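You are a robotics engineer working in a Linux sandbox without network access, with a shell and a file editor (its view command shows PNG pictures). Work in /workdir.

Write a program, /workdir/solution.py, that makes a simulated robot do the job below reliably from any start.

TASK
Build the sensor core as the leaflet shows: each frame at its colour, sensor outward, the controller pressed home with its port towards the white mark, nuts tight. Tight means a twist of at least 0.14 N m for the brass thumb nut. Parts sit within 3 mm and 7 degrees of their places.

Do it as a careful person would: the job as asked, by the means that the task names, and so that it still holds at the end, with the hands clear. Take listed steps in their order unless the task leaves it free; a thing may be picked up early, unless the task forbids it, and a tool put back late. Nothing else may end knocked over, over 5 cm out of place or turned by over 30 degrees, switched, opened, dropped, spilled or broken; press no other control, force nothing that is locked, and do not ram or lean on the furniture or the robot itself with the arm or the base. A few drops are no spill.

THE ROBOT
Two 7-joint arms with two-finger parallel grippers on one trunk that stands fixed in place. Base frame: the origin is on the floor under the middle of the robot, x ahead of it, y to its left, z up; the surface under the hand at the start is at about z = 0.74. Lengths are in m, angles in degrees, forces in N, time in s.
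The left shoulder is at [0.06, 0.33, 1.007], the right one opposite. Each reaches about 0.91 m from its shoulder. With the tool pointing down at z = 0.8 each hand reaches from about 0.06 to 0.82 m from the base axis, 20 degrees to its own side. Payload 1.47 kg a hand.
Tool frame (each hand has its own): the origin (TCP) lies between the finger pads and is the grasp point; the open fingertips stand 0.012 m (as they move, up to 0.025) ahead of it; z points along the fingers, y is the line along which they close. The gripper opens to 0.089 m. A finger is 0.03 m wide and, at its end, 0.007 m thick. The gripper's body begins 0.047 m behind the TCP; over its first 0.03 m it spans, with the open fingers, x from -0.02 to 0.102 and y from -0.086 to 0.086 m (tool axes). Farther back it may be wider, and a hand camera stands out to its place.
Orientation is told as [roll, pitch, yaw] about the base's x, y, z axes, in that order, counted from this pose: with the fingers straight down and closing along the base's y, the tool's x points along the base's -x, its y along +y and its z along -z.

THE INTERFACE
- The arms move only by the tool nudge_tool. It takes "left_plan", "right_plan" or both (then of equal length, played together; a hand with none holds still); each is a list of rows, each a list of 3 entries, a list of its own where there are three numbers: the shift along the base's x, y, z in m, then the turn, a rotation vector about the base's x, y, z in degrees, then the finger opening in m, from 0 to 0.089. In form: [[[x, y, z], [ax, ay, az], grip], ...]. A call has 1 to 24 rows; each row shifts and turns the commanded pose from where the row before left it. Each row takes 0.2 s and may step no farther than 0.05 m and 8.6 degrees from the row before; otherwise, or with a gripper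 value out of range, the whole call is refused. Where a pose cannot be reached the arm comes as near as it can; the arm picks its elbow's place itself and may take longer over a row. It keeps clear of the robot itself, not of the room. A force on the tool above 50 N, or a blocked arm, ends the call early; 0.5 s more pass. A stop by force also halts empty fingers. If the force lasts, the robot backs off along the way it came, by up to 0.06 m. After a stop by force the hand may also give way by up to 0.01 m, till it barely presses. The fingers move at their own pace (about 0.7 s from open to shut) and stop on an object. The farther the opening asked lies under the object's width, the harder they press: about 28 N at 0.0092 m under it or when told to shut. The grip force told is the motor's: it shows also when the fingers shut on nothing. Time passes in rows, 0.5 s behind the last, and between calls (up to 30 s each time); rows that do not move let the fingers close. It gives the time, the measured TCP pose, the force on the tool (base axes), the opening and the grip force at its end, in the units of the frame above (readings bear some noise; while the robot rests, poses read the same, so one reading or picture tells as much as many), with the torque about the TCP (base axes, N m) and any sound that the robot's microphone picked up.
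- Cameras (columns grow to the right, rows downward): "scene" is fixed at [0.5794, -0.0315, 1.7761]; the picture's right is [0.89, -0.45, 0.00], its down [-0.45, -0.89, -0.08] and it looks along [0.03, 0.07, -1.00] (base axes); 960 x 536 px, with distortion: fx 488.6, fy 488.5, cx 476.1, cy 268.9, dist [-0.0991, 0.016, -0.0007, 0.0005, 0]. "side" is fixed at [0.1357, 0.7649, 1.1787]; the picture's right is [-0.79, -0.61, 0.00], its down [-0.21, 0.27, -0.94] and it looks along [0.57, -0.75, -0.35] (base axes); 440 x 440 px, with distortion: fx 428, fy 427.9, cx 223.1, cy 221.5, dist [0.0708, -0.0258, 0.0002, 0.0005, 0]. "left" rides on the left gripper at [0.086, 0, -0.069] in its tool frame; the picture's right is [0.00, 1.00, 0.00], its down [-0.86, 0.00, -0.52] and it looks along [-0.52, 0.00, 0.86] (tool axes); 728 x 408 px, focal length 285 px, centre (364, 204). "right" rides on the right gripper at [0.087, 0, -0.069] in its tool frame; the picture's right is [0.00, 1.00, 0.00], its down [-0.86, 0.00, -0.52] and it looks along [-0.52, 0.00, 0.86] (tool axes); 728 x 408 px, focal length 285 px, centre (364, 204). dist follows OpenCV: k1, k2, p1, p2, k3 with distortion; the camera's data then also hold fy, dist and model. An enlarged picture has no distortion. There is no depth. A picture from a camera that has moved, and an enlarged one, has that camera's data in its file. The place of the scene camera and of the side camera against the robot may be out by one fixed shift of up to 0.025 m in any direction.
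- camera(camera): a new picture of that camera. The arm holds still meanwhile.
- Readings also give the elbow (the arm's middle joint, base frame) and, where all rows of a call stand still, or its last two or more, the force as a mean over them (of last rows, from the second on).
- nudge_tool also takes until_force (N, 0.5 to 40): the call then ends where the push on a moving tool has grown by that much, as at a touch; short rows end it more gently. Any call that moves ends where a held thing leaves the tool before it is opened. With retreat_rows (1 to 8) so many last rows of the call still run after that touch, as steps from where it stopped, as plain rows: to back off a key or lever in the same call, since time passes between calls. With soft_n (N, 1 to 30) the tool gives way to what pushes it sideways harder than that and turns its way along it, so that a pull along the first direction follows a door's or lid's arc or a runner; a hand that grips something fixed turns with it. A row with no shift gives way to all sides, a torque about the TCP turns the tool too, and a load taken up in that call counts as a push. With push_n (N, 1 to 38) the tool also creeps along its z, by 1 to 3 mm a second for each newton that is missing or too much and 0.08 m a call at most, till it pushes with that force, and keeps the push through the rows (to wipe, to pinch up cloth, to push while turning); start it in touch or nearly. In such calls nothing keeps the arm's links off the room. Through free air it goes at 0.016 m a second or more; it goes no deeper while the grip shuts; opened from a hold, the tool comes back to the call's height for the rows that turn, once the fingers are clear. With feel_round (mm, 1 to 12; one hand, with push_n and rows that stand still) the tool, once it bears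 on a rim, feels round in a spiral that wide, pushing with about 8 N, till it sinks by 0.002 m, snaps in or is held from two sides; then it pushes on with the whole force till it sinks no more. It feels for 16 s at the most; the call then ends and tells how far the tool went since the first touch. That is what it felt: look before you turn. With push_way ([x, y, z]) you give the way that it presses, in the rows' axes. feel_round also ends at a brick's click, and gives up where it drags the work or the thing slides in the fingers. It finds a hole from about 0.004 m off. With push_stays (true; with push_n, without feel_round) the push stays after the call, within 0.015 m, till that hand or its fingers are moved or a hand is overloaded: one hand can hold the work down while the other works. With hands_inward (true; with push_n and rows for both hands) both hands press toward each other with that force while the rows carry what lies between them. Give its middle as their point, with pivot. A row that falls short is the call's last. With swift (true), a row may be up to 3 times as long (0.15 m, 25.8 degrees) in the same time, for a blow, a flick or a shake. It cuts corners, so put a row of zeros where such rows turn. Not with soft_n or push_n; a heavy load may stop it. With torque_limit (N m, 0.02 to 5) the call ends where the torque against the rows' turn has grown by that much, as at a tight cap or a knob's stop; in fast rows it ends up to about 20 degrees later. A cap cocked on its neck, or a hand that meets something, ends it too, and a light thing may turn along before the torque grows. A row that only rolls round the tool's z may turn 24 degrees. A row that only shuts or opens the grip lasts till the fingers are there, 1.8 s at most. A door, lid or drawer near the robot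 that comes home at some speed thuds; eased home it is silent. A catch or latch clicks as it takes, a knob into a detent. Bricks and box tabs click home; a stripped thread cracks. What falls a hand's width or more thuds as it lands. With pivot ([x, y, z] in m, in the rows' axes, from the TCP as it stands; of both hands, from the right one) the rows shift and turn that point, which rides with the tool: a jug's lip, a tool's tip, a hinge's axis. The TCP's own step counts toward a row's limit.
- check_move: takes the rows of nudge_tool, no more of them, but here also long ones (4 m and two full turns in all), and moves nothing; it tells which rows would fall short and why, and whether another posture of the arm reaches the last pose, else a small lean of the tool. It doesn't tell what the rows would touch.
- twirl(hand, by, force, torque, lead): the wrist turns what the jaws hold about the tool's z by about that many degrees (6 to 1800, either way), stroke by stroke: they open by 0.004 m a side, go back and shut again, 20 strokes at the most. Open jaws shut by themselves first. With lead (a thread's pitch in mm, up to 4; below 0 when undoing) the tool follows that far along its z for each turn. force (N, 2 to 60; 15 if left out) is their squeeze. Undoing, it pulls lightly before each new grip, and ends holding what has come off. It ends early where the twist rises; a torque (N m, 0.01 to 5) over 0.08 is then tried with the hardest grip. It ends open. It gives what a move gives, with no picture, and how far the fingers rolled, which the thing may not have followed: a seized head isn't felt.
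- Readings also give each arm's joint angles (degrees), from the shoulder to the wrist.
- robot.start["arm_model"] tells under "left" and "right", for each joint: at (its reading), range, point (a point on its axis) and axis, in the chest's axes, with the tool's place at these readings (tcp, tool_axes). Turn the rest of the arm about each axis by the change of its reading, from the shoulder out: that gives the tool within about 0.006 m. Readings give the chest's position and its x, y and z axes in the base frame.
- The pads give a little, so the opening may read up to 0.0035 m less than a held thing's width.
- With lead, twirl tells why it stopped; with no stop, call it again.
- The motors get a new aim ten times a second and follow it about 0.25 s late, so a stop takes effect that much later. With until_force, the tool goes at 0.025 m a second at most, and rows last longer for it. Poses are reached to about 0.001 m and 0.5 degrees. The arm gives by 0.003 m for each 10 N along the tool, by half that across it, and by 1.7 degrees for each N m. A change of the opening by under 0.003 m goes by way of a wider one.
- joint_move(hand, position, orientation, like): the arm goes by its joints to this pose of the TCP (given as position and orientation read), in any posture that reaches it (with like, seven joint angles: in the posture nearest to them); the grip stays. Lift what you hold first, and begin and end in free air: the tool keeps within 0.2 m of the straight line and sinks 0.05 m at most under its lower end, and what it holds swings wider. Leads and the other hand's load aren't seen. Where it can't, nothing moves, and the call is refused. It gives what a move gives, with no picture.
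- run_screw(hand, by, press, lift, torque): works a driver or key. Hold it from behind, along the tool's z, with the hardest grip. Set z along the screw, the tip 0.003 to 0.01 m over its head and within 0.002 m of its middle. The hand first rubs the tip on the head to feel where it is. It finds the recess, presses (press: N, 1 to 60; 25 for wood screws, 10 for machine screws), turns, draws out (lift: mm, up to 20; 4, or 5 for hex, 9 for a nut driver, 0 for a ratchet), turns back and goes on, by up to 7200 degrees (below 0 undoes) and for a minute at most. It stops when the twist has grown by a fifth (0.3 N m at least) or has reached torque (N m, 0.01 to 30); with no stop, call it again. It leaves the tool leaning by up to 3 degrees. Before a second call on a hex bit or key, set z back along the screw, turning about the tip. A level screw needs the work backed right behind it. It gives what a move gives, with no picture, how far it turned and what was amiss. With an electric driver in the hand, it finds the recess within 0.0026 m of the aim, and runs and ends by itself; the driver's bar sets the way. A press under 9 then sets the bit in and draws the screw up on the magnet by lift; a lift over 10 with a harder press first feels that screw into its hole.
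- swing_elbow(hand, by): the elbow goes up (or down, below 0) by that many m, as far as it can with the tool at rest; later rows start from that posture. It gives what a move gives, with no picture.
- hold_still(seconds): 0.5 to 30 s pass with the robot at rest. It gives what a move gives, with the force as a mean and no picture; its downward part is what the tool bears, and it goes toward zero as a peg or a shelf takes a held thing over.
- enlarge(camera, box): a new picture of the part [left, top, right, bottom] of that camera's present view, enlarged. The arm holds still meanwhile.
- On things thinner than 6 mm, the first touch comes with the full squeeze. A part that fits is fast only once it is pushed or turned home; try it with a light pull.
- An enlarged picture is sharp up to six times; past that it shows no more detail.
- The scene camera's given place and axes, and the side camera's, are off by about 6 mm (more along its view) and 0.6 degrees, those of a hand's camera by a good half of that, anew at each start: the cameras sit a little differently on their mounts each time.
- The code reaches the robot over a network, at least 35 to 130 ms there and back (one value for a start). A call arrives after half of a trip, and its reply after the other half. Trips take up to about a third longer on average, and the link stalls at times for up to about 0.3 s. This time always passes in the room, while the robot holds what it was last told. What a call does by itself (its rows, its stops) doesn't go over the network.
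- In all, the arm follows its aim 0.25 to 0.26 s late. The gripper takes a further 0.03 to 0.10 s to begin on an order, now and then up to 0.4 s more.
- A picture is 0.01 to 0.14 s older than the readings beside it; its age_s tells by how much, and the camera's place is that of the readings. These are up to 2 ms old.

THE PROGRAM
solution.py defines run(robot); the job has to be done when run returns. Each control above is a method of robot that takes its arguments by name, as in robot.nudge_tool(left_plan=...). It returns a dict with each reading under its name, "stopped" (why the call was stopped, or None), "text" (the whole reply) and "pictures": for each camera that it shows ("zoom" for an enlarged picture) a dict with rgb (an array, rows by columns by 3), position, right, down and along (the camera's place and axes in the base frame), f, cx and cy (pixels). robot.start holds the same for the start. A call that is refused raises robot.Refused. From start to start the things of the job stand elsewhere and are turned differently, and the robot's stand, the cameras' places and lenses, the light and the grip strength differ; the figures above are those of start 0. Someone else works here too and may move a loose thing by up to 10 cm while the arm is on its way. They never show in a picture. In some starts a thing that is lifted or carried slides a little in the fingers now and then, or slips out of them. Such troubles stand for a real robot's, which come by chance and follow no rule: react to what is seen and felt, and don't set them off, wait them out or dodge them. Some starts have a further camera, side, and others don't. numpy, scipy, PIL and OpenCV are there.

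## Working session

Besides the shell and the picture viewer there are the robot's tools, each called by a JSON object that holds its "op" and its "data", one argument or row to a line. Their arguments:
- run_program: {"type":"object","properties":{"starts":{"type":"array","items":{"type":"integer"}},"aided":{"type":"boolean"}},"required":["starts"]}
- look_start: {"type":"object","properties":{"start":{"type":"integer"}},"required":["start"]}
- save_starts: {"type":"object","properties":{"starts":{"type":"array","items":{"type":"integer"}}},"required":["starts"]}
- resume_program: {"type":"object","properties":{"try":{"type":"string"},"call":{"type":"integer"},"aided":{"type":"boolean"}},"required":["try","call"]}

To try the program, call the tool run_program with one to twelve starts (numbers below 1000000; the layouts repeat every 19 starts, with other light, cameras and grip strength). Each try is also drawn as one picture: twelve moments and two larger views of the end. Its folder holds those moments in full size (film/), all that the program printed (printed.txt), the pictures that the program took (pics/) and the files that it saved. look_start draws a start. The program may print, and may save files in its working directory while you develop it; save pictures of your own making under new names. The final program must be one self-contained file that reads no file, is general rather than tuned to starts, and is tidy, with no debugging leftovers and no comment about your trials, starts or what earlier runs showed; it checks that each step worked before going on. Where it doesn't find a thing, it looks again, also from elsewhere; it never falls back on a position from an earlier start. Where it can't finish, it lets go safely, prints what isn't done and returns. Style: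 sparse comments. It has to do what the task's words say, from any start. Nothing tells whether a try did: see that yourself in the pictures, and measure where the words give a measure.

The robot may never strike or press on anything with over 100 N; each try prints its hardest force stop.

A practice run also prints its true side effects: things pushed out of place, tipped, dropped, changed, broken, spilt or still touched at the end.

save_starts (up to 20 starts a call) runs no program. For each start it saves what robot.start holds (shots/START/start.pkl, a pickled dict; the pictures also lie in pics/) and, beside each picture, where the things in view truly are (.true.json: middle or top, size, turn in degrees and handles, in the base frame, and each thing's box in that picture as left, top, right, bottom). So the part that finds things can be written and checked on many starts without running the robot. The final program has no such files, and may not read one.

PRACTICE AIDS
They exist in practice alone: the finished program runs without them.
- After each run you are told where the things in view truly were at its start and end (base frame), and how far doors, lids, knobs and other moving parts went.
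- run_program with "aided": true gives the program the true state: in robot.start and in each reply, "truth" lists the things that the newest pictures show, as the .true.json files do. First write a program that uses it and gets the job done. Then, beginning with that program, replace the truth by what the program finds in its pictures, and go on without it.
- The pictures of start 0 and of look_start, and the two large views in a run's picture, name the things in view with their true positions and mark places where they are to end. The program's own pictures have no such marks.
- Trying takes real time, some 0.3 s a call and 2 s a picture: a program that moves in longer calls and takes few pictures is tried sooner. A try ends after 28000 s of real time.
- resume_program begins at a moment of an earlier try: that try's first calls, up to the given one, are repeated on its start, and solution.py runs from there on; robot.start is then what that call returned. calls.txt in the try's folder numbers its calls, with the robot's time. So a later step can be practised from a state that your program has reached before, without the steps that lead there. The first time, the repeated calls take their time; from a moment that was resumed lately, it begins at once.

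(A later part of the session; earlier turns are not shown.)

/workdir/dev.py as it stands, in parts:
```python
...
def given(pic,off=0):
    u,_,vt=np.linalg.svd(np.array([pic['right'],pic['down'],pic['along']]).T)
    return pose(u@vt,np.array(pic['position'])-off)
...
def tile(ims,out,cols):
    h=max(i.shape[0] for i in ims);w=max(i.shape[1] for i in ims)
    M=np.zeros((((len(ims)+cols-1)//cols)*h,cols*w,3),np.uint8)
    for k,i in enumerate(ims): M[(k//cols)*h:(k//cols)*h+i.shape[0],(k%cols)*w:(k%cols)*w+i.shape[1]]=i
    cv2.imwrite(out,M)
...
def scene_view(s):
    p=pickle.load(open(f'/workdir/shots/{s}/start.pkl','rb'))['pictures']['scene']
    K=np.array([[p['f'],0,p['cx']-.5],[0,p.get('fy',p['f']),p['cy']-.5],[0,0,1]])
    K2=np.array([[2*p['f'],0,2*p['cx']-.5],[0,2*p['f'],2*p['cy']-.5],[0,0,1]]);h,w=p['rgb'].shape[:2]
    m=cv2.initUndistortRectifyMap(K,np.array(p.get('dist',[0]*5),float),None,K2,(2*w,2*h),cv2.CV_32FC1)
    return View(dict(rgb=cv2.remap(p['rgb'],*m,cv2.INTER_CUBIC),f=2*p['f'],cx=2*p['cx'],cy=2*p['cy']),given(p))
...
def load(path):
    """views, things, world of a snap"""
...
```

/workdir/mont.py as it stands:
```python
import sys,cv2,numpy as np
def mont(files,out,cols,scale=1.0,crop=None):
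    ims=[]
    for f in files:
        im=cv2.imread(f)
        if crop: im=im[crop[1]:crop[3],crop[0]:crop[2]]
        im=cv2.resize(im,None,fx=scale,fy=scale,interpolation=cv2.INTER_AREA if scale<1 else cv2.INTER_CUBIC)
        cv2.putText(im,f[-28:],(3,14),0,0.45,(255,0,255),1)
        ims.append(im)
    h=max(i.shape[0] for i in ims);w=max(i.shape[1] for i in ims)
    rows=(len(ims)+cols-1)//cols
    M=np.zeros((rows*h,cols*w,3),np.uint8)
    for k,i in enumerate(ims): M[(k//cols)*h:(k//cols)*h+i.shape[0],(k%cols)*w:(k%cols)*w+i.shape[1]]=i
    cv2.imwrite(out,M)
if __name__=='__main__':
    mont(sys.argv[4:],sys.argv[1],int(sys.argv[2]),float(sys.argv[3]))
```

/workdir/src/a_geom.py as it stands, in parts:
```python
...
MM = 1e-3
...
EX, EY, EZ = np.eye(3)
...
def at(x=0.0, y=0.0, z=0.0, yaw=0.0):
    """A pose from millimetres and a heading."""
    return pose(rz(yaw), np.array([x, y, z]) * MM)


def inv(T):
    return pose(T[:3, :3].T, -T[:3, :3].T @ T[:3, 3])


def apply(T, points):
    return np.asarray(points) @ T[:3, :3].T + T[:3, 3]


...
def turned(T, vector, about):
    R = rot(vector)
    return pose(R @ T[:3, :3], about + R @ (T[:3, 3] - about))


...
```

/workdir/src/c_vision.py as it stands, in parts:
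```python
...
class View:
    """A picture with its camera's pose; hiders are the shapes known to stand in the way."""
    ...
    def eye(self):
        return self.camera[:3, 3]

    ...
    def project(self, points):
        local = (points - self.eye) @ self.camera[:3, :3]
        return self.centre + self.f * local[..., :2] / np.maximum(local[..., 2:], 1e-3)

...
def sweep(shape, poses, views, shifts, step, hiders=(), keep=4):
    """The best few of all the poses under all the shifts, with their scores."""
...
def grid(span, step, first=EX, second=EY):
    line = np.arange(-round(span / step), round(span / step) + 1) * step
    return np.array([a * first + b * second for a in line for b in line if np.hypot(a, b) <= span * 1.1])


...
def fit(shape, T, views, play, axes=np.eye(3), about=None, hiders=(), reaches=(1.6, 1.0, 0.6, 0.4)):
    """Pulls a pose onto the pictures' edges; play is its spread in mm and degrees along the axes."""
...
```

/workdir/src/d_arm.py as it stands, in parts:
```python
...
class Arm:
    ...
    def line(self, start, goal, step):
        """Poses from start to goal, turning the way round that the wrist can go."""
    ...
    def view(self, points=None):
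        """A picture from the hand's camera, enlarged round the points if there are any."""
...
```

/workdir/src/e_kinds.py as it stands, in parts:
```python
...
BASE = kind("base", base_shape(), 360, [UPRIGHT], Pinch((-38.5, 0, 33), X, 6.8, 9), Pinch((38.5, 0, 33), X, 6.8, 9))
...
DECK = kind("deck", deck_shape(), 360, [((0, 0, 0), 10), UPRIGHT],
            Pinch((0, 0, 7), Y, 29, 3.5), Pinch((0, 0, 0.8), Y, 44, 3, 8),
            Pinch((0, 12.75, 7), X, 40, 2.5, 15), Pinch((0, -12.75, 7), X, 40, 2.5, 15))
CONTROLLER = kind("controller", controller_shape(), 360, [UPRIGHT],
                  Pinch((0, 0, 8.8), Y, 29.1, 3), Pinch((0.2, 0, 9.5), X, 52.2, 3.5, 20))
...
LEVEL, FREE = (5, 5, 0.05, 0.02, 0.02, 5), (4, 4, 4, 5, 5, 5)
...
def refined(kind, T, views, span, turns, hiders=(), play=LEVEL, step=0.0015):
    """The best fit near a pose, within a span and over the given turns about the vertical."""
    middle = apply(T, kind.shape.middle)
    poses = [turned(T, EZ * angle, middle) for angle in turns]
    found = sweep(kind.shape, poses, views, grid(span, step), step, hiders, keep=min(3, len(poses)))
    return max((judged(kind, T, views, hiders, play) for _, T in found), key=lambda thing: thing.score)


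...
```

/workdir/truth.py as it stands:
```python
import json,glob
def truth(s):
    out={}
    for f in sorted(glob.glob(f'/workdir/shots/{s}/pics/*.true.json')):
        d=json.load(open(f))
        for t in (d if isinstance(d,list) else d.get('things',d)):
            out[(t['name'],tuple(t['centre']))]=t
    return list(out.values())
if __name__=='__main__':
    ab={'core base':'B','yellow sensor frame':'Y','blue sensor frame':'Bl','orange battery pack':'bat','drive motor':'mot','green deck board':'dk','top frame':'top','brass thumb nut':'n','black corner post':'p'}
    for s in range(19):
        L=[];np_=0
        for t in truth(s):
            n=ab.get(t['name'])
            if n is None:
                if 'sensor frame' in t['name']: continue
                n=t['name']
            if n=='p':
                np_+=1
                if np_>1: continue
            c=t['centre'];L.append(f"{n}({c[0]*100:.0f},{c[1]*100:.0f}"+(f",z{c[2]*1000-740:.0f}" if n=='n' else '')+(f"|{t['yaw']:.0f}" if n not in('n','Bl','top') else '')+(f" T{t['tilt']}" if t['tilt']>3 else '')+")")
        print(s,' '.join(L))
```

View /workdir/v/a.jpg

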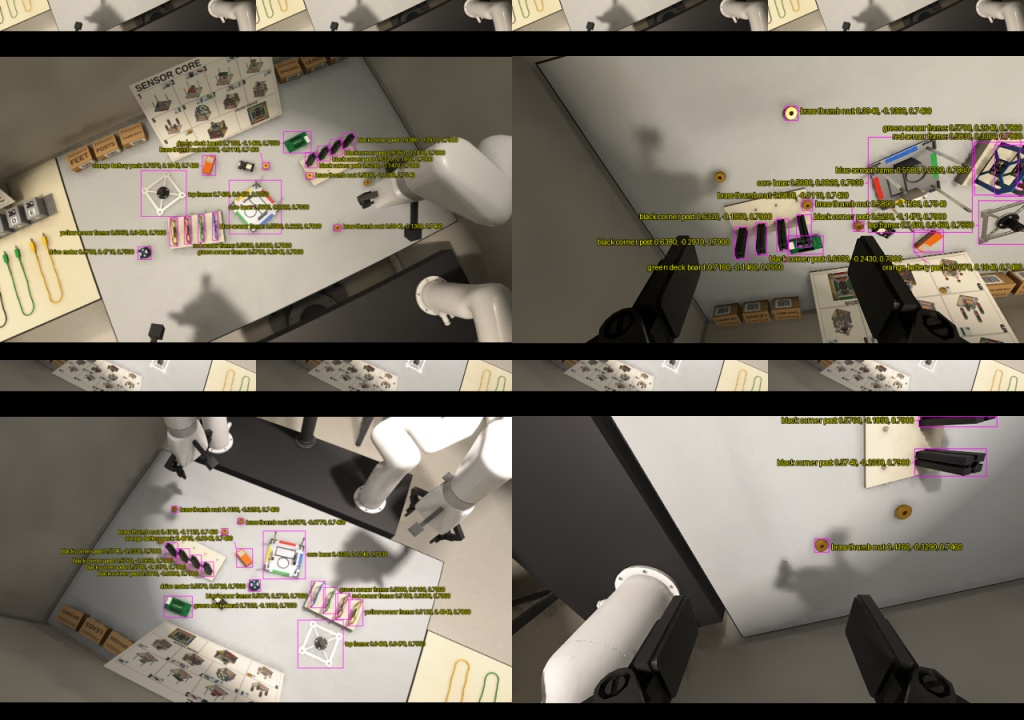

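```bash
cd /workdir && cat > t7.py <<'E'
from dev import *
def fk(model,q):
    T=np.eye(4);pts=[]
    for j,a in zip(model['joints'],q):
        pts.append(apply(T,np.array(j['point'])))
        T=T@turned(np.eye(4),np.array(j['axis'])*(a-j['at']),np.array(j['point']))
    return np.array(pts),apply(T,np.array(model['tcp']))
if __name__=='__main__':
  for s in range(19):
    d=pickle.load(open(f'shots/{s}/start.pkl','rb'))
    if s==0: print(d['arm_model']['right'])
    print(s,d['right_position'],d['right_elbow'],d['right_joint angles'],d['left_position'],d['left_elbow'])
E
python3 t7.py
```

```text
{'at': [47.52, -17.11, -9.96, 115.13, -2.94, 81.74, -141.6], 'range': [[-175.0, 175.0], [-116.0, 118.0], [-175.0, 175.0], [-3.0, 181.0], [-175.0, 175.0], [-95.0, 178.0], [-175.0, 175.0]], 'point': [[0.06, -0.33, 0.0], [0.06, -0.33, 0.0], [0.0018, -0.3936, 0.28], [0.0419, -0.3632, 0.2952], [0.3186, -0.1489, 0.3226], [0.3186, -0.1489, 0.3226], [0.3782, -0.1016, 0.2256]], 'axis': [[0.0, 0.0, 1.0], [-0.7375, 0.6753, 0.0], [-0.1986, -0.2169, 0.9558], [-0.6147, 0.7871, 0.0509], [0.7754, 0.6149, -0.1437], [-0.6213, 0.7835, 0.0001], [0.0, 0.0001, -1.0]], 'slides': [False, False, False, False, False, False, False], 'tcp': [0.3782, -0.1016, 0.0758], 'tool_axes': [[-1.0, -0.0003, 0.0], [-0.0003, 1.0, 0.0001], [0.0, 0.0001, -1.0]]}
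0 [0.3783, -0.1016, 1.0829] [0.0405, -0.3628, 1.3025] [47.5, -17.1, -10.0, 115.1, -2.9, 81.7, -141.6] [0.4051, 0.2238, 1.0657] [0.0789, 0.4936, 1.2555]
1 [0.3774, -0.2674, 1.0797] [0.0425, -0.5089, 1.2402] [73.2, -45.3, -40.3, 124.6, -27.4, 92.7, -139.1] [0.3819, 0.0865, 1.0871] [0.0475, 0.3475, 1.3029]
2 [0.4326, -0.1648, 1.0305] [0.0885, -0.4191, 1.2925] [82.7, -23.2, -50.0, 120.3, -18.1, 75.8, -140.3] [0.4269, 0.1784, 1.0476] [0.0378, 0.3567, 1.3028]
3 [0.4464, -0.1217, 0.9914] [0.0785, -0.3264, 1.3036] [36.3, -6.7, -7.7, 120.3, -1.0, 66.4, -150.9] [0.4463, 0.2387, 0.9897] [0.0795, 0.456, 1.2769]
4 [0.3786, -0.1, 1.0736] [0.0448, -0.3666, 1.3018] [49.7, -17.1, -11.7, 116.5, -3.5, 80.3, -141.0] [0.4064, 0.2213, 1.0818] [0.0149, 0.3833, 1.2942]
5 [0.4907, -0.0722, 0.9842] [0.1356, -0.2974, 1.2938] [8.7, 6.0, 23.2, 107.5, -2.6, 67.0, -147.2] [0.4157, 0.3417, 1.0341] [0.0318, 0.5214, 1.2292]
6 [0.4316, -0.2712, 1.0768] [0.0996, -0.524, 1.2316] [89.7, -46.4, -53.3, 116.1, -35.7, 94.9, -136.7] [0.3718, 0.123, 1.0887] [0.043, 0.3947, 1.2972]
7 [0.4094, -0.216, 1.033] [0.0707, -0.4747, 1.2662] [79.0, -35.5, -47.2, 126.2, -25.7, 80.6, -137.9] [0.4285, 0.1746, 1.0453] [0.045, 0.3602, 1.303]
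8 [0.4382, -0.1489, 1.0552] [0.0666, -0.362, 1.3041] [55.9, -13.3, -27.0, 114.8, -6.1, 77.1, -149.1] [0.4564, 0.2022, 0.9958] [0.0961, 0.4191, 1.2884]
9 [0.4347, -0.1597, 1.0672] [0.0932, -0.4148, 1.2915] [85.4, -22.9, -50.2, 113.8, -17.6, 81.7, -139.9] [0.4757, 0.2429, 1.0151] [0.0764, 0.3932, 1.295]
10 [0.4216, -0.1912, 1.0773] [0.0515, -0.3999, 1.2945] [59.0, -21.4, -31.1, 116.7, -11.0, 82.0, -148.8] [0.4305, 0.2596, 1.0471] [0.0528, 0.455, 1.2764]
11 [0.4203, -0.1941, 1.015] [0.0813, -0.4513, 1.2786] [80.6, -30.1, -49.5, 126.2, -23.2, 75.6, -138.7] [0.3708, 0.1258, 1.0776] [0.0407, 0.3988, 1.2977]
12 [0.4048, -0.2242, 1.0818] [0.0687, -0.4777, 1.2674] [78.1, -35.9, -43.8, 119.2, -24.0, 88.5, -139.1] [0.4174, 0.1997, 1.0826] [0.0309, 0.3697, 1.3015]
13 [0.4411, -0.1397, 1.0079] [0.0963, -0.3863, 1.2961] [83.4, -16.4, -51.3, 120.3, -13.5, 70.6, -142.2] [0.4156, 0.2036, 1.0376] [0.0262, 0.3784, 1.2986]
14 [0.4561, -0.0787, 0.9839] [0.1005, -0.3042, 1.3009] [26.6, -0.7, 5.7, 115.0, 0.1, 65.8, -147.7] [0.3991, 0.2342, 1.0788] [0.0801, 0.5014, 1.2473]
15 [0.4406, -0.142, 1.0468] [0.0927, -0.392, 1.2956] [83.4, -17.6, -49.8, 114.8, -13.7, 77.1, -141.9] [0.3793, 0.265, 1.0791] [0.049, 0.5154, 1.2375]
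16 [0.354, -0.2979, 1.0928] [-0.0134, -0.4906, 1.2454] [56.8, -44.8, -31.6, 126.4, -21.8, 93.5, -148.2] [0.4531, 0.0938, 1.0285] [0.0875, 0.3134, 1.3013]
17 [0.447, -0.1198, 0.9979] [0.0829, -0.3248, 1.3053] [36.4, -6.7, -7.6, 119.1, -1.0, 67.5, -150.7] [0.3958, 0.2397, 1.074] [0.0008, 0.3923, 1.2903]
18 [0.4138, -0.2074, 1.0508] [0.074, -0.4632, 1.2704] [79.8, -33.3, -46.7, 122.4, -23.8, 82.5, -138.5] [0.4379, 0.1496, 1.0323] [0.0598, 0.3458, 1.3021]
```

```bash
cd /workdir && ls runs/012_start7/film runs/012_start7/pics | tail -30 | tr '\n' ' '; python3 - <<'E'
import cv2,numpy as np,glob
a=cv2.imread('runs/012_start7/k028_held.jpg');print(a.shape)
cv2.imwrite('v/a.jpg',a)
E
```

```text
229_zoom.json 229_zoom.png 234_zoom.json 234_zoom.png 238_zoom.json 238_zoom.png 250_zoom.json 250_zoom.png 255_zoom.json 255_zoom.png 271_zoom.json 271_zoom.png 273_zoom.json 273_zoom.png 279_zoom.json 279_zoom.png 283_zoom.json 283_zoom.png 288_zoom.json 288_zoom.png 307_zoom.json 307_zoom.png 310_zoom.json 310_zoom.png 315_zoom.json 315_zoom.png 326_zoom.json 326_zoom.png 331_zoom.json 331_zoom.png (408, 1456, 3)
```

View /workdir/v/a.jpg

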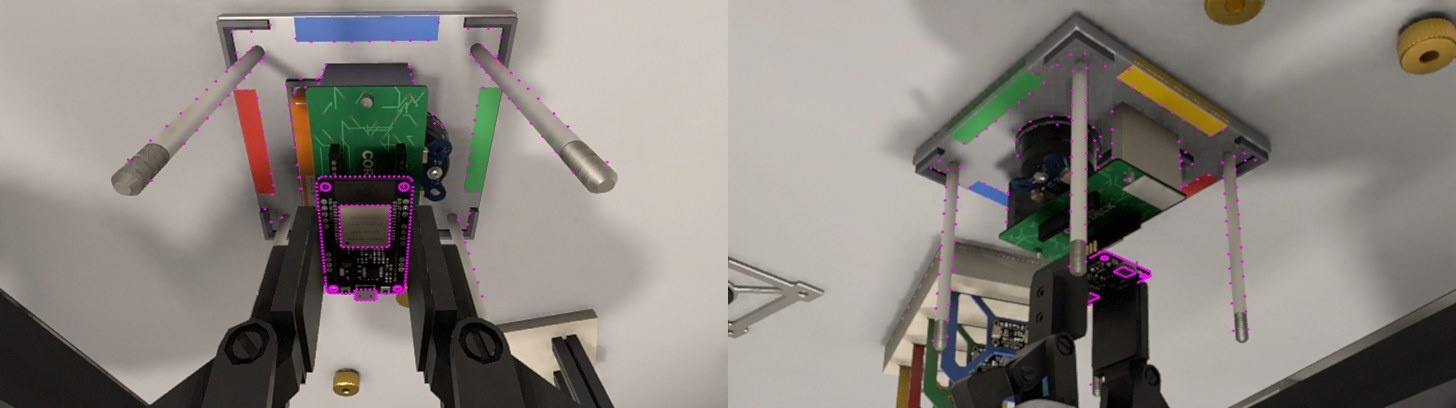

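```bash
cd /workdir && cat mkx; cat > x4.py <<'E'
def run(robot):
    r=robot.start
    def show(r,tag=''):
        print(tag,r['left_position'],r['left_ft_force'],r.get('left_mean force'),r['left_finger_gap'],r.get('heard'),(r['stopped'] or '')[:40])
    show(r)
    for k in range(14):
        r=robot.nudge_tool(left_plan=[[[0,0,-0.001],[0,0,0],0]]+[[[0,0,0],[0,0,0],0]]*2)
        show(r,k)
        if r['left_ft_force'][2]>36: break
    robot.enlarge(camera='right',box=[240,60,480,195])
    r=robot.nudge_tool(left_plan=[[[0,0,0.002],[0,0,0],0.038]]*1+[[[0,0,0],[0,0,0],0.038]]*3+[[[0,0,0.01],[0,0,0],0.038]]*3);show(r)
    robot.enlarge(camera='right',box=[240,60,480,195])
    robot.enlarge(camera='left',box=[240,160,480,295])
E
./mkx x4.py
```

```text
#!/bin/bash
# builds solution.py from the library and an experiment file
cat src/[a-d]_*.py "$1" > solution.py
```

{"op": "resume_program", "data": {
  "try": "012_start7",
  "call": 299
}}

```text
start 7: the program ran to its end; ended at 531 s after 18 calls; force stops 0; side effects: none; picture: runs/013_start7/film.png
truly, at the start (base frame, m): core base middle [0.686, 0.015, 0.793], turned -106.0 degrees; yellow sensor frame middle [0.554, 0.268, 0.786], turned 2.0 degrees; red sensor frame middle [0.555, 0.224, 0.786], turned 2.0 degrees; green sensor frame middle [0.556, 0.18, 0.786], turned 2.0 degrees; blue sensor frame middle [0.558, 0.136, 0.786], turned 2.0 degrees; black corner post middle [0.661, -0.203, 0.79], turned -90.0 degrees; black corner post middle [0.661, -0.251, 0.79], turned -90.0 degrees; black corner post middle [0.661, -0.299, 0.79], turned -90.0 degrees; black corner post middle [0.661, -0.347, 0.79], turned -90.0 degrees; orange battery pack middle [0.596, -0.46, 0.748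], turned -93.0 degrees; drive motor middle [0.757, -0.17, 0.753], turned 83.0 degrees; green deck board middle [0.817, -0.283, 0.755], turned -68.0 degrees; top frame middle [0.735, 0.246, 0.755], turned -115.0 degrees; brass thumb nut middle [0.565, -0.114, 0.746], turned 7.0 degrees; brass thumb nut middle [0.479, -0.125, 0.746], turned 173.0 degrees; brass thumb nut middle [0.589, -0.258, 0.754], turned -109.0 degrees
truly, at the end (base frame, m): core base middle [0.569, 0.002, 0.793], turned -106.0 degrees; yellow sensor frame middle [0.554, 0.268, 0.786], turned 2.0 degrees; red sensor frame middle [0.555, 0.224, 0.786], turned 2.0 degrees; green sensor frame middle [0.556, 0.18, 0.786], turned 2.0 degrees; blue sensor frame middle [0.558, 0.136, 0.786], turned 2.0 degrees; black corner post middle [0.661, -0.203, 0.79], turned -90.0 degrees; black corner post middle [0.661, -0.251, 0.79], turned -90.0 degrees; black corner post middle [0.661, -0.299, 0.79], turned -90.0 degrees; black corner post middle [0.661, -0.347, 0.79], turned -90.0 degrees; orange battery pack middle [0.551, 0.007, 0.756], turned -106.0 degrees; drive motor middle [0.588, -0.004, 0.761], turned 74.0 degrees; green deck board middle [0.569, 0.002, 0.785], turned -106.0 degrees; top frame middle [0.735, 0.246, 0.755], turned -115.0 degrees; brass thumb nut middle [0.565, -0.114, 0.746], turned 7.0 degrees; brass thumb nut middle [0.479, -0.125, 0.746], turned 173.0 degrees; brass thumb nut middle [0.589, -0.258, 0.754], turned -109.0 degrees
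 [0.5712, 0.0029, 0.8205] [-2.5, -0.8, 7.1] None 0.0293 None 
0 [0.5716, 0.0031, 0.8206] [-2.7, 0.2, 7.3] [-2.17, -0.42, 6.92] 0.0293 None 
1 [0.5725, 0.0041, 0.8153] [-0.3, 0.4, 2.8] [-1.28, 0.33, 5.75] 0.0293 None 
2 [0.5724, 0.0041, 0.8153] [3.2, -1.3, 2.5] [2.45, -0.63, 2.17] 0.0293 None 
3 [0.5724, 0.0041, 0.8153] [2.7, -0.3, 4.4] [2.11, -0.21, 3.5] 0.0293 None 
4 [0.5724, 0.0041, 0.8153] [2.0, 0.1, 3.4] [2.2, -0.28, 3.68] 0.0293 None 
5 [0.5724, 0.004, 0.8153] [1.6, 1.0, 4.8] [0.93, 0.03, 5.14] 0.0293 None 
6 [0.5729, 0.0037, 0.8152] [-1.4, 0.2, 9.3] [-2.13, 1.03, 8.54] 0.0293 None 
7 [0.5732, 0.0036, 0.814] [1.8, 0.0, 6.9] [1.75, 0.38, 7.49] 0.0293 None 
8 [0.5734, 0.0035, 0.8137] [0.0, 0.5, 9.5] [-0.94, 0.71, 9.67] 0.0293 None 
9 [0.5734, 0.0035, 0.8137] [1.0, 0.2, 10.8] [0.14, 0.98, 10.89] 0.0293 None 
10 [0.5737, 0.0034, 0.8137] [-2.2, 2.1, 10.3] [-1.46, 0.84, 11.37] 0.0293 None 
11 [0.5737, 0.0033, 0.814] [-2.2, 0.7, 12.4] [-2.26, 0.7, 12.75] 0.0293 None 
12 [0.5736, 0.0033, 0.814] [-1.4, -0.2, 13.1] [-1.2, 0.4, 13.56] 0.0293 None 
13 [0.5737, 0.0033, 0.8139] [-1.8, 2.5, 14.7] [-1.76, 1.97, 15.5] 0.0294 None 
 [0.5715, 0.0053, 0.8371] [0.9, -0.3, 0.6] None 0.0384 None
```

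```bash
cd /workdir && ls runs/013_start7/pics | grep zoom; python3 mont.py v/a.jpg 2 0.9 runs/013_start7/pics/*zoom.png
```

```text
356_zoom.json
356_zoom.png
359_zoom.json
359_zoom.png
360_zoom.json
360_zoom.png
```

View /workdir/v/a.jpg

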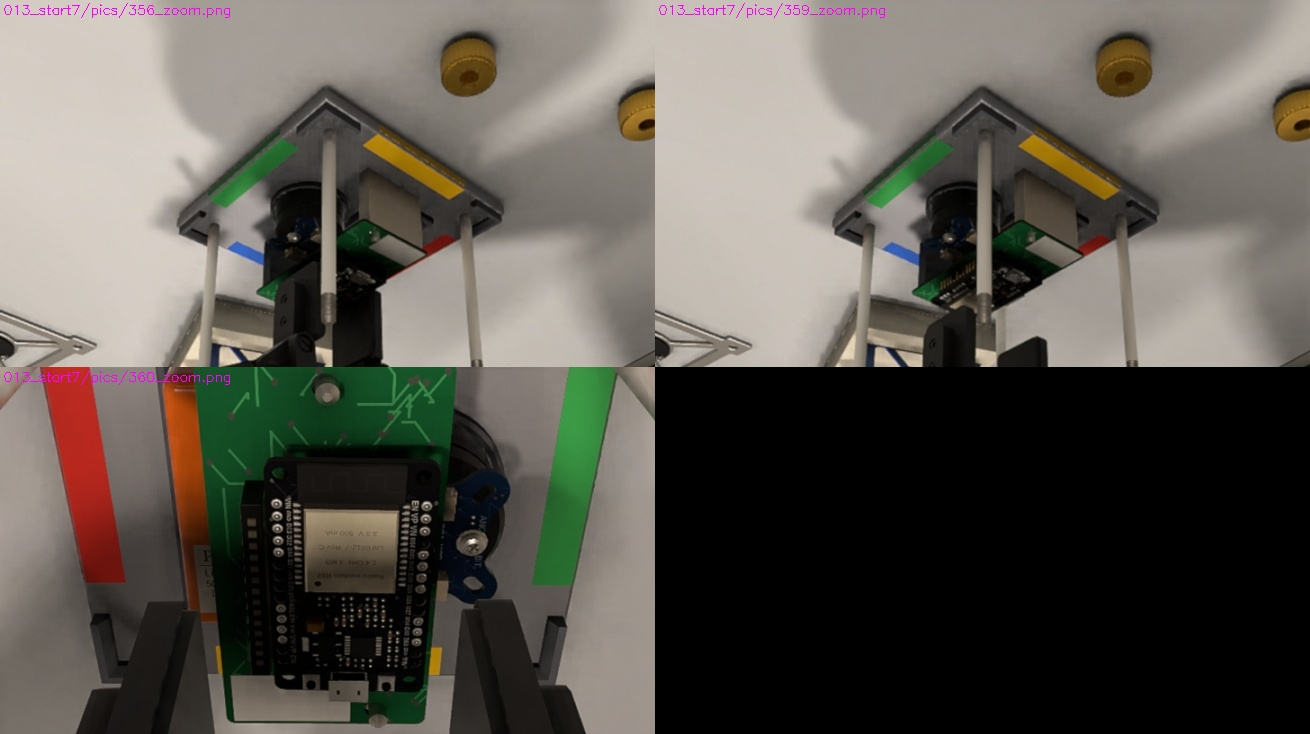

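```bash
cd /workdir && cat >> dev.py <<'E'
import json
def pic(path):
    d=json.load(open(path.replace('.png','.json')));d['rgb']=cv2.imread(path)[...,::-1].copy()
    return View(d,given(d))
def anchor(view,shape,T,hiders=()):
    """corrects a view's camera so that the shape is at T"""
    _,P,_,_=None,None,None,None
    mid=apply(T,shape.middle)
    f=sweep(shape,[turned(T,EZ*a,mid) for a in(-2,0,2)],[view],grid(.03,.0015),.0015,hiders,keep=3)
    s,P=max((fit(shape,P,[view],(9,9,9,2,2,2),hiders=hiders,reaches=(2.5,1.6,1,.6,.4,.3)) for _,P in f),key=lambda f:f[0])
    view.camera=T@inv(P)@view.camera
    return s
def ortho(view,T,x0,x1,y0,y1,z,ppm=12):
    x,y=np.meshgrid(np.arange(x0,x1,1/ppm),np.arange(y1,y0,-1/ppm))
    u=view.project(apply(T,np.stack([x,y,np.full_like(x,z)],-1)*MM))
    im=cv2.remap(view.rgb,(u-.5).astype(np.float32),None,cv2.INTER_CUBIC)
    im=(255*(im[...,::-1]/255.)**.55).astype(np.uint8)
    for a in range(int(np.ceil(x0/5))*5,int(x1),5):
        c=int((a-x0)*ppm);cv2.line(im,(c,0),(c,8),(0,255,255));cv2.putText(im,str(a),(c-8,20),0,.35,(0,255,255))
    for a in range(int(np.ceil(y0/5))*5,int(y1),5):
        c=int((y1-a)*ppm);cv2.line(im,(0,c),(8,c),(0,255,255));cv2.putText(im,str(a),(10,c+4),0,.35,(0,255,255))
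    return im
E
cat > t8.py <<'E'
from dev import *
views,(c,core),world=load('runs/012_start7/k028_held.pkl')
vs=[pic(f'runs/013_start7/pics/{n}_zoom.png') for n in(359,360)]
print(anchor(vs[0],BASE.shape,core.T))
dk=[t for t in world if t.kind is DECK][0]
print('deck in core',show(inv(core.T)@dk.T))
print(anchor(vs[1],DECK.shape,dk.T))
for z in (-2,0,2,4):
  t=refined(CONTROLLER,dk.T@at(0,0,z),vs,.006,(-4,0,4),play=FREE,step=.001);print(t.score,show(inv(dk.T)@t.T))
v2,(d2,),_=load('runs/012_start7/k019_pick.pkl')
v3,(c3,),_=load('runs/012_start7/k027_pick.pkl')
tile([ortho(v2[0],d2.T,-28,28,-18,18,10.1),ortho(v3[0],c3.T,-28,28,-18,18,9.6),ortho(vs[1],dk.T,-28,28,-18,18,10.1)],'v/a.jpg',2)
E
python3 t8.py
```

```text
0.547904139178548
deck in core [-0.2   0.46 40.22] yaw 0.02 z [ 0.009 -0.011  1.   ]
0.7155650858975635
0.4430771055000252 [-2.1  -0.27 -2.  ] yaw -1.60 z [0.029 0.04  0.999]
0.3967080512646034 [-1.47  2.12 -0.69] yaw -5.06 z [-0.009  0.007  1.   ]
0.474340841780713 [-3.6   4.75  2.15] yaw 0.16 z [-0.008 -0.015  1.   ]
0.43197672635037576 [-0.61  4.55  4.49] yaw 1.03 z [-0.025  0.023  0.999]
```

View /workdir/v/a.jpg

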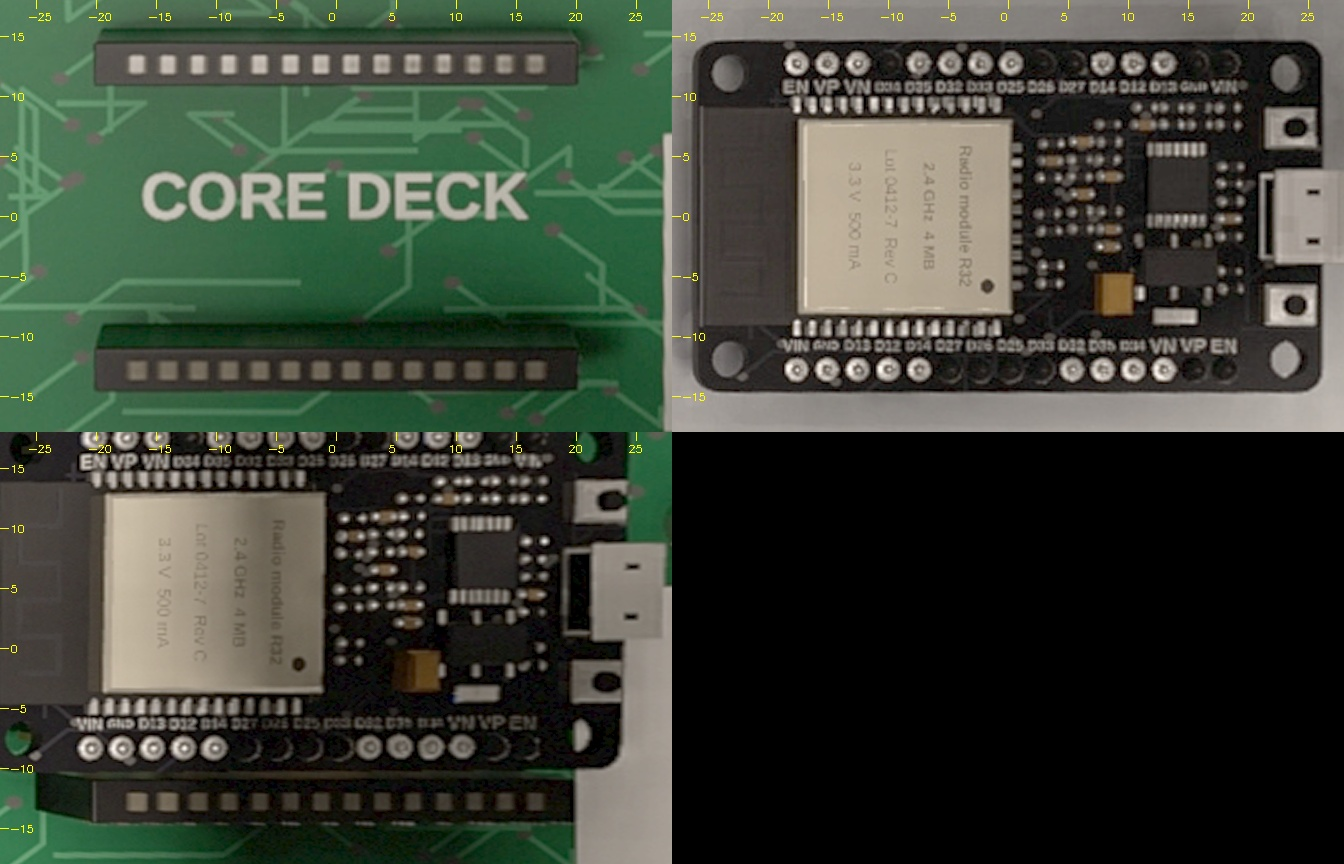

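```bash
cd /workdir && cat > t9.py <<'E'
from dev import *
ims=[]
for s in range(19):
    v=scene_view(s);k=260
    y,x=np.meshgrid(np.arange(-.15,-.85,-1/k),np.arange(1.05,0.1,-1/k))
    u=v.project(np.stack([x,y,np.full_like(x,.74)],-1))
    im=cv2.remap(v.rgb,(u-.5).astype(np.float32),None,cv2.INTER_LINEAR)
    im=(255*(im[...,::-1]/255.)**.7).astype(np.uint8).copy()
    for yy in(-.5,-.6,-.7):
        c=int((-.15-yy)*k)
        for r in range(0,im.shape[0],12): im[r:r+2,c]=(0,0,255)
    for xx in(.8,.9):
        r=int((1.05-xx)*k);im[r,::8]=(255,0,0)
    cv2.putText(im,str(s),(3,14),0,.5,(255,0,255));ims.append(im)
tile(ims,'v/a.jpg',7)
E
python3 t9.py
```

```text
(no output)
```

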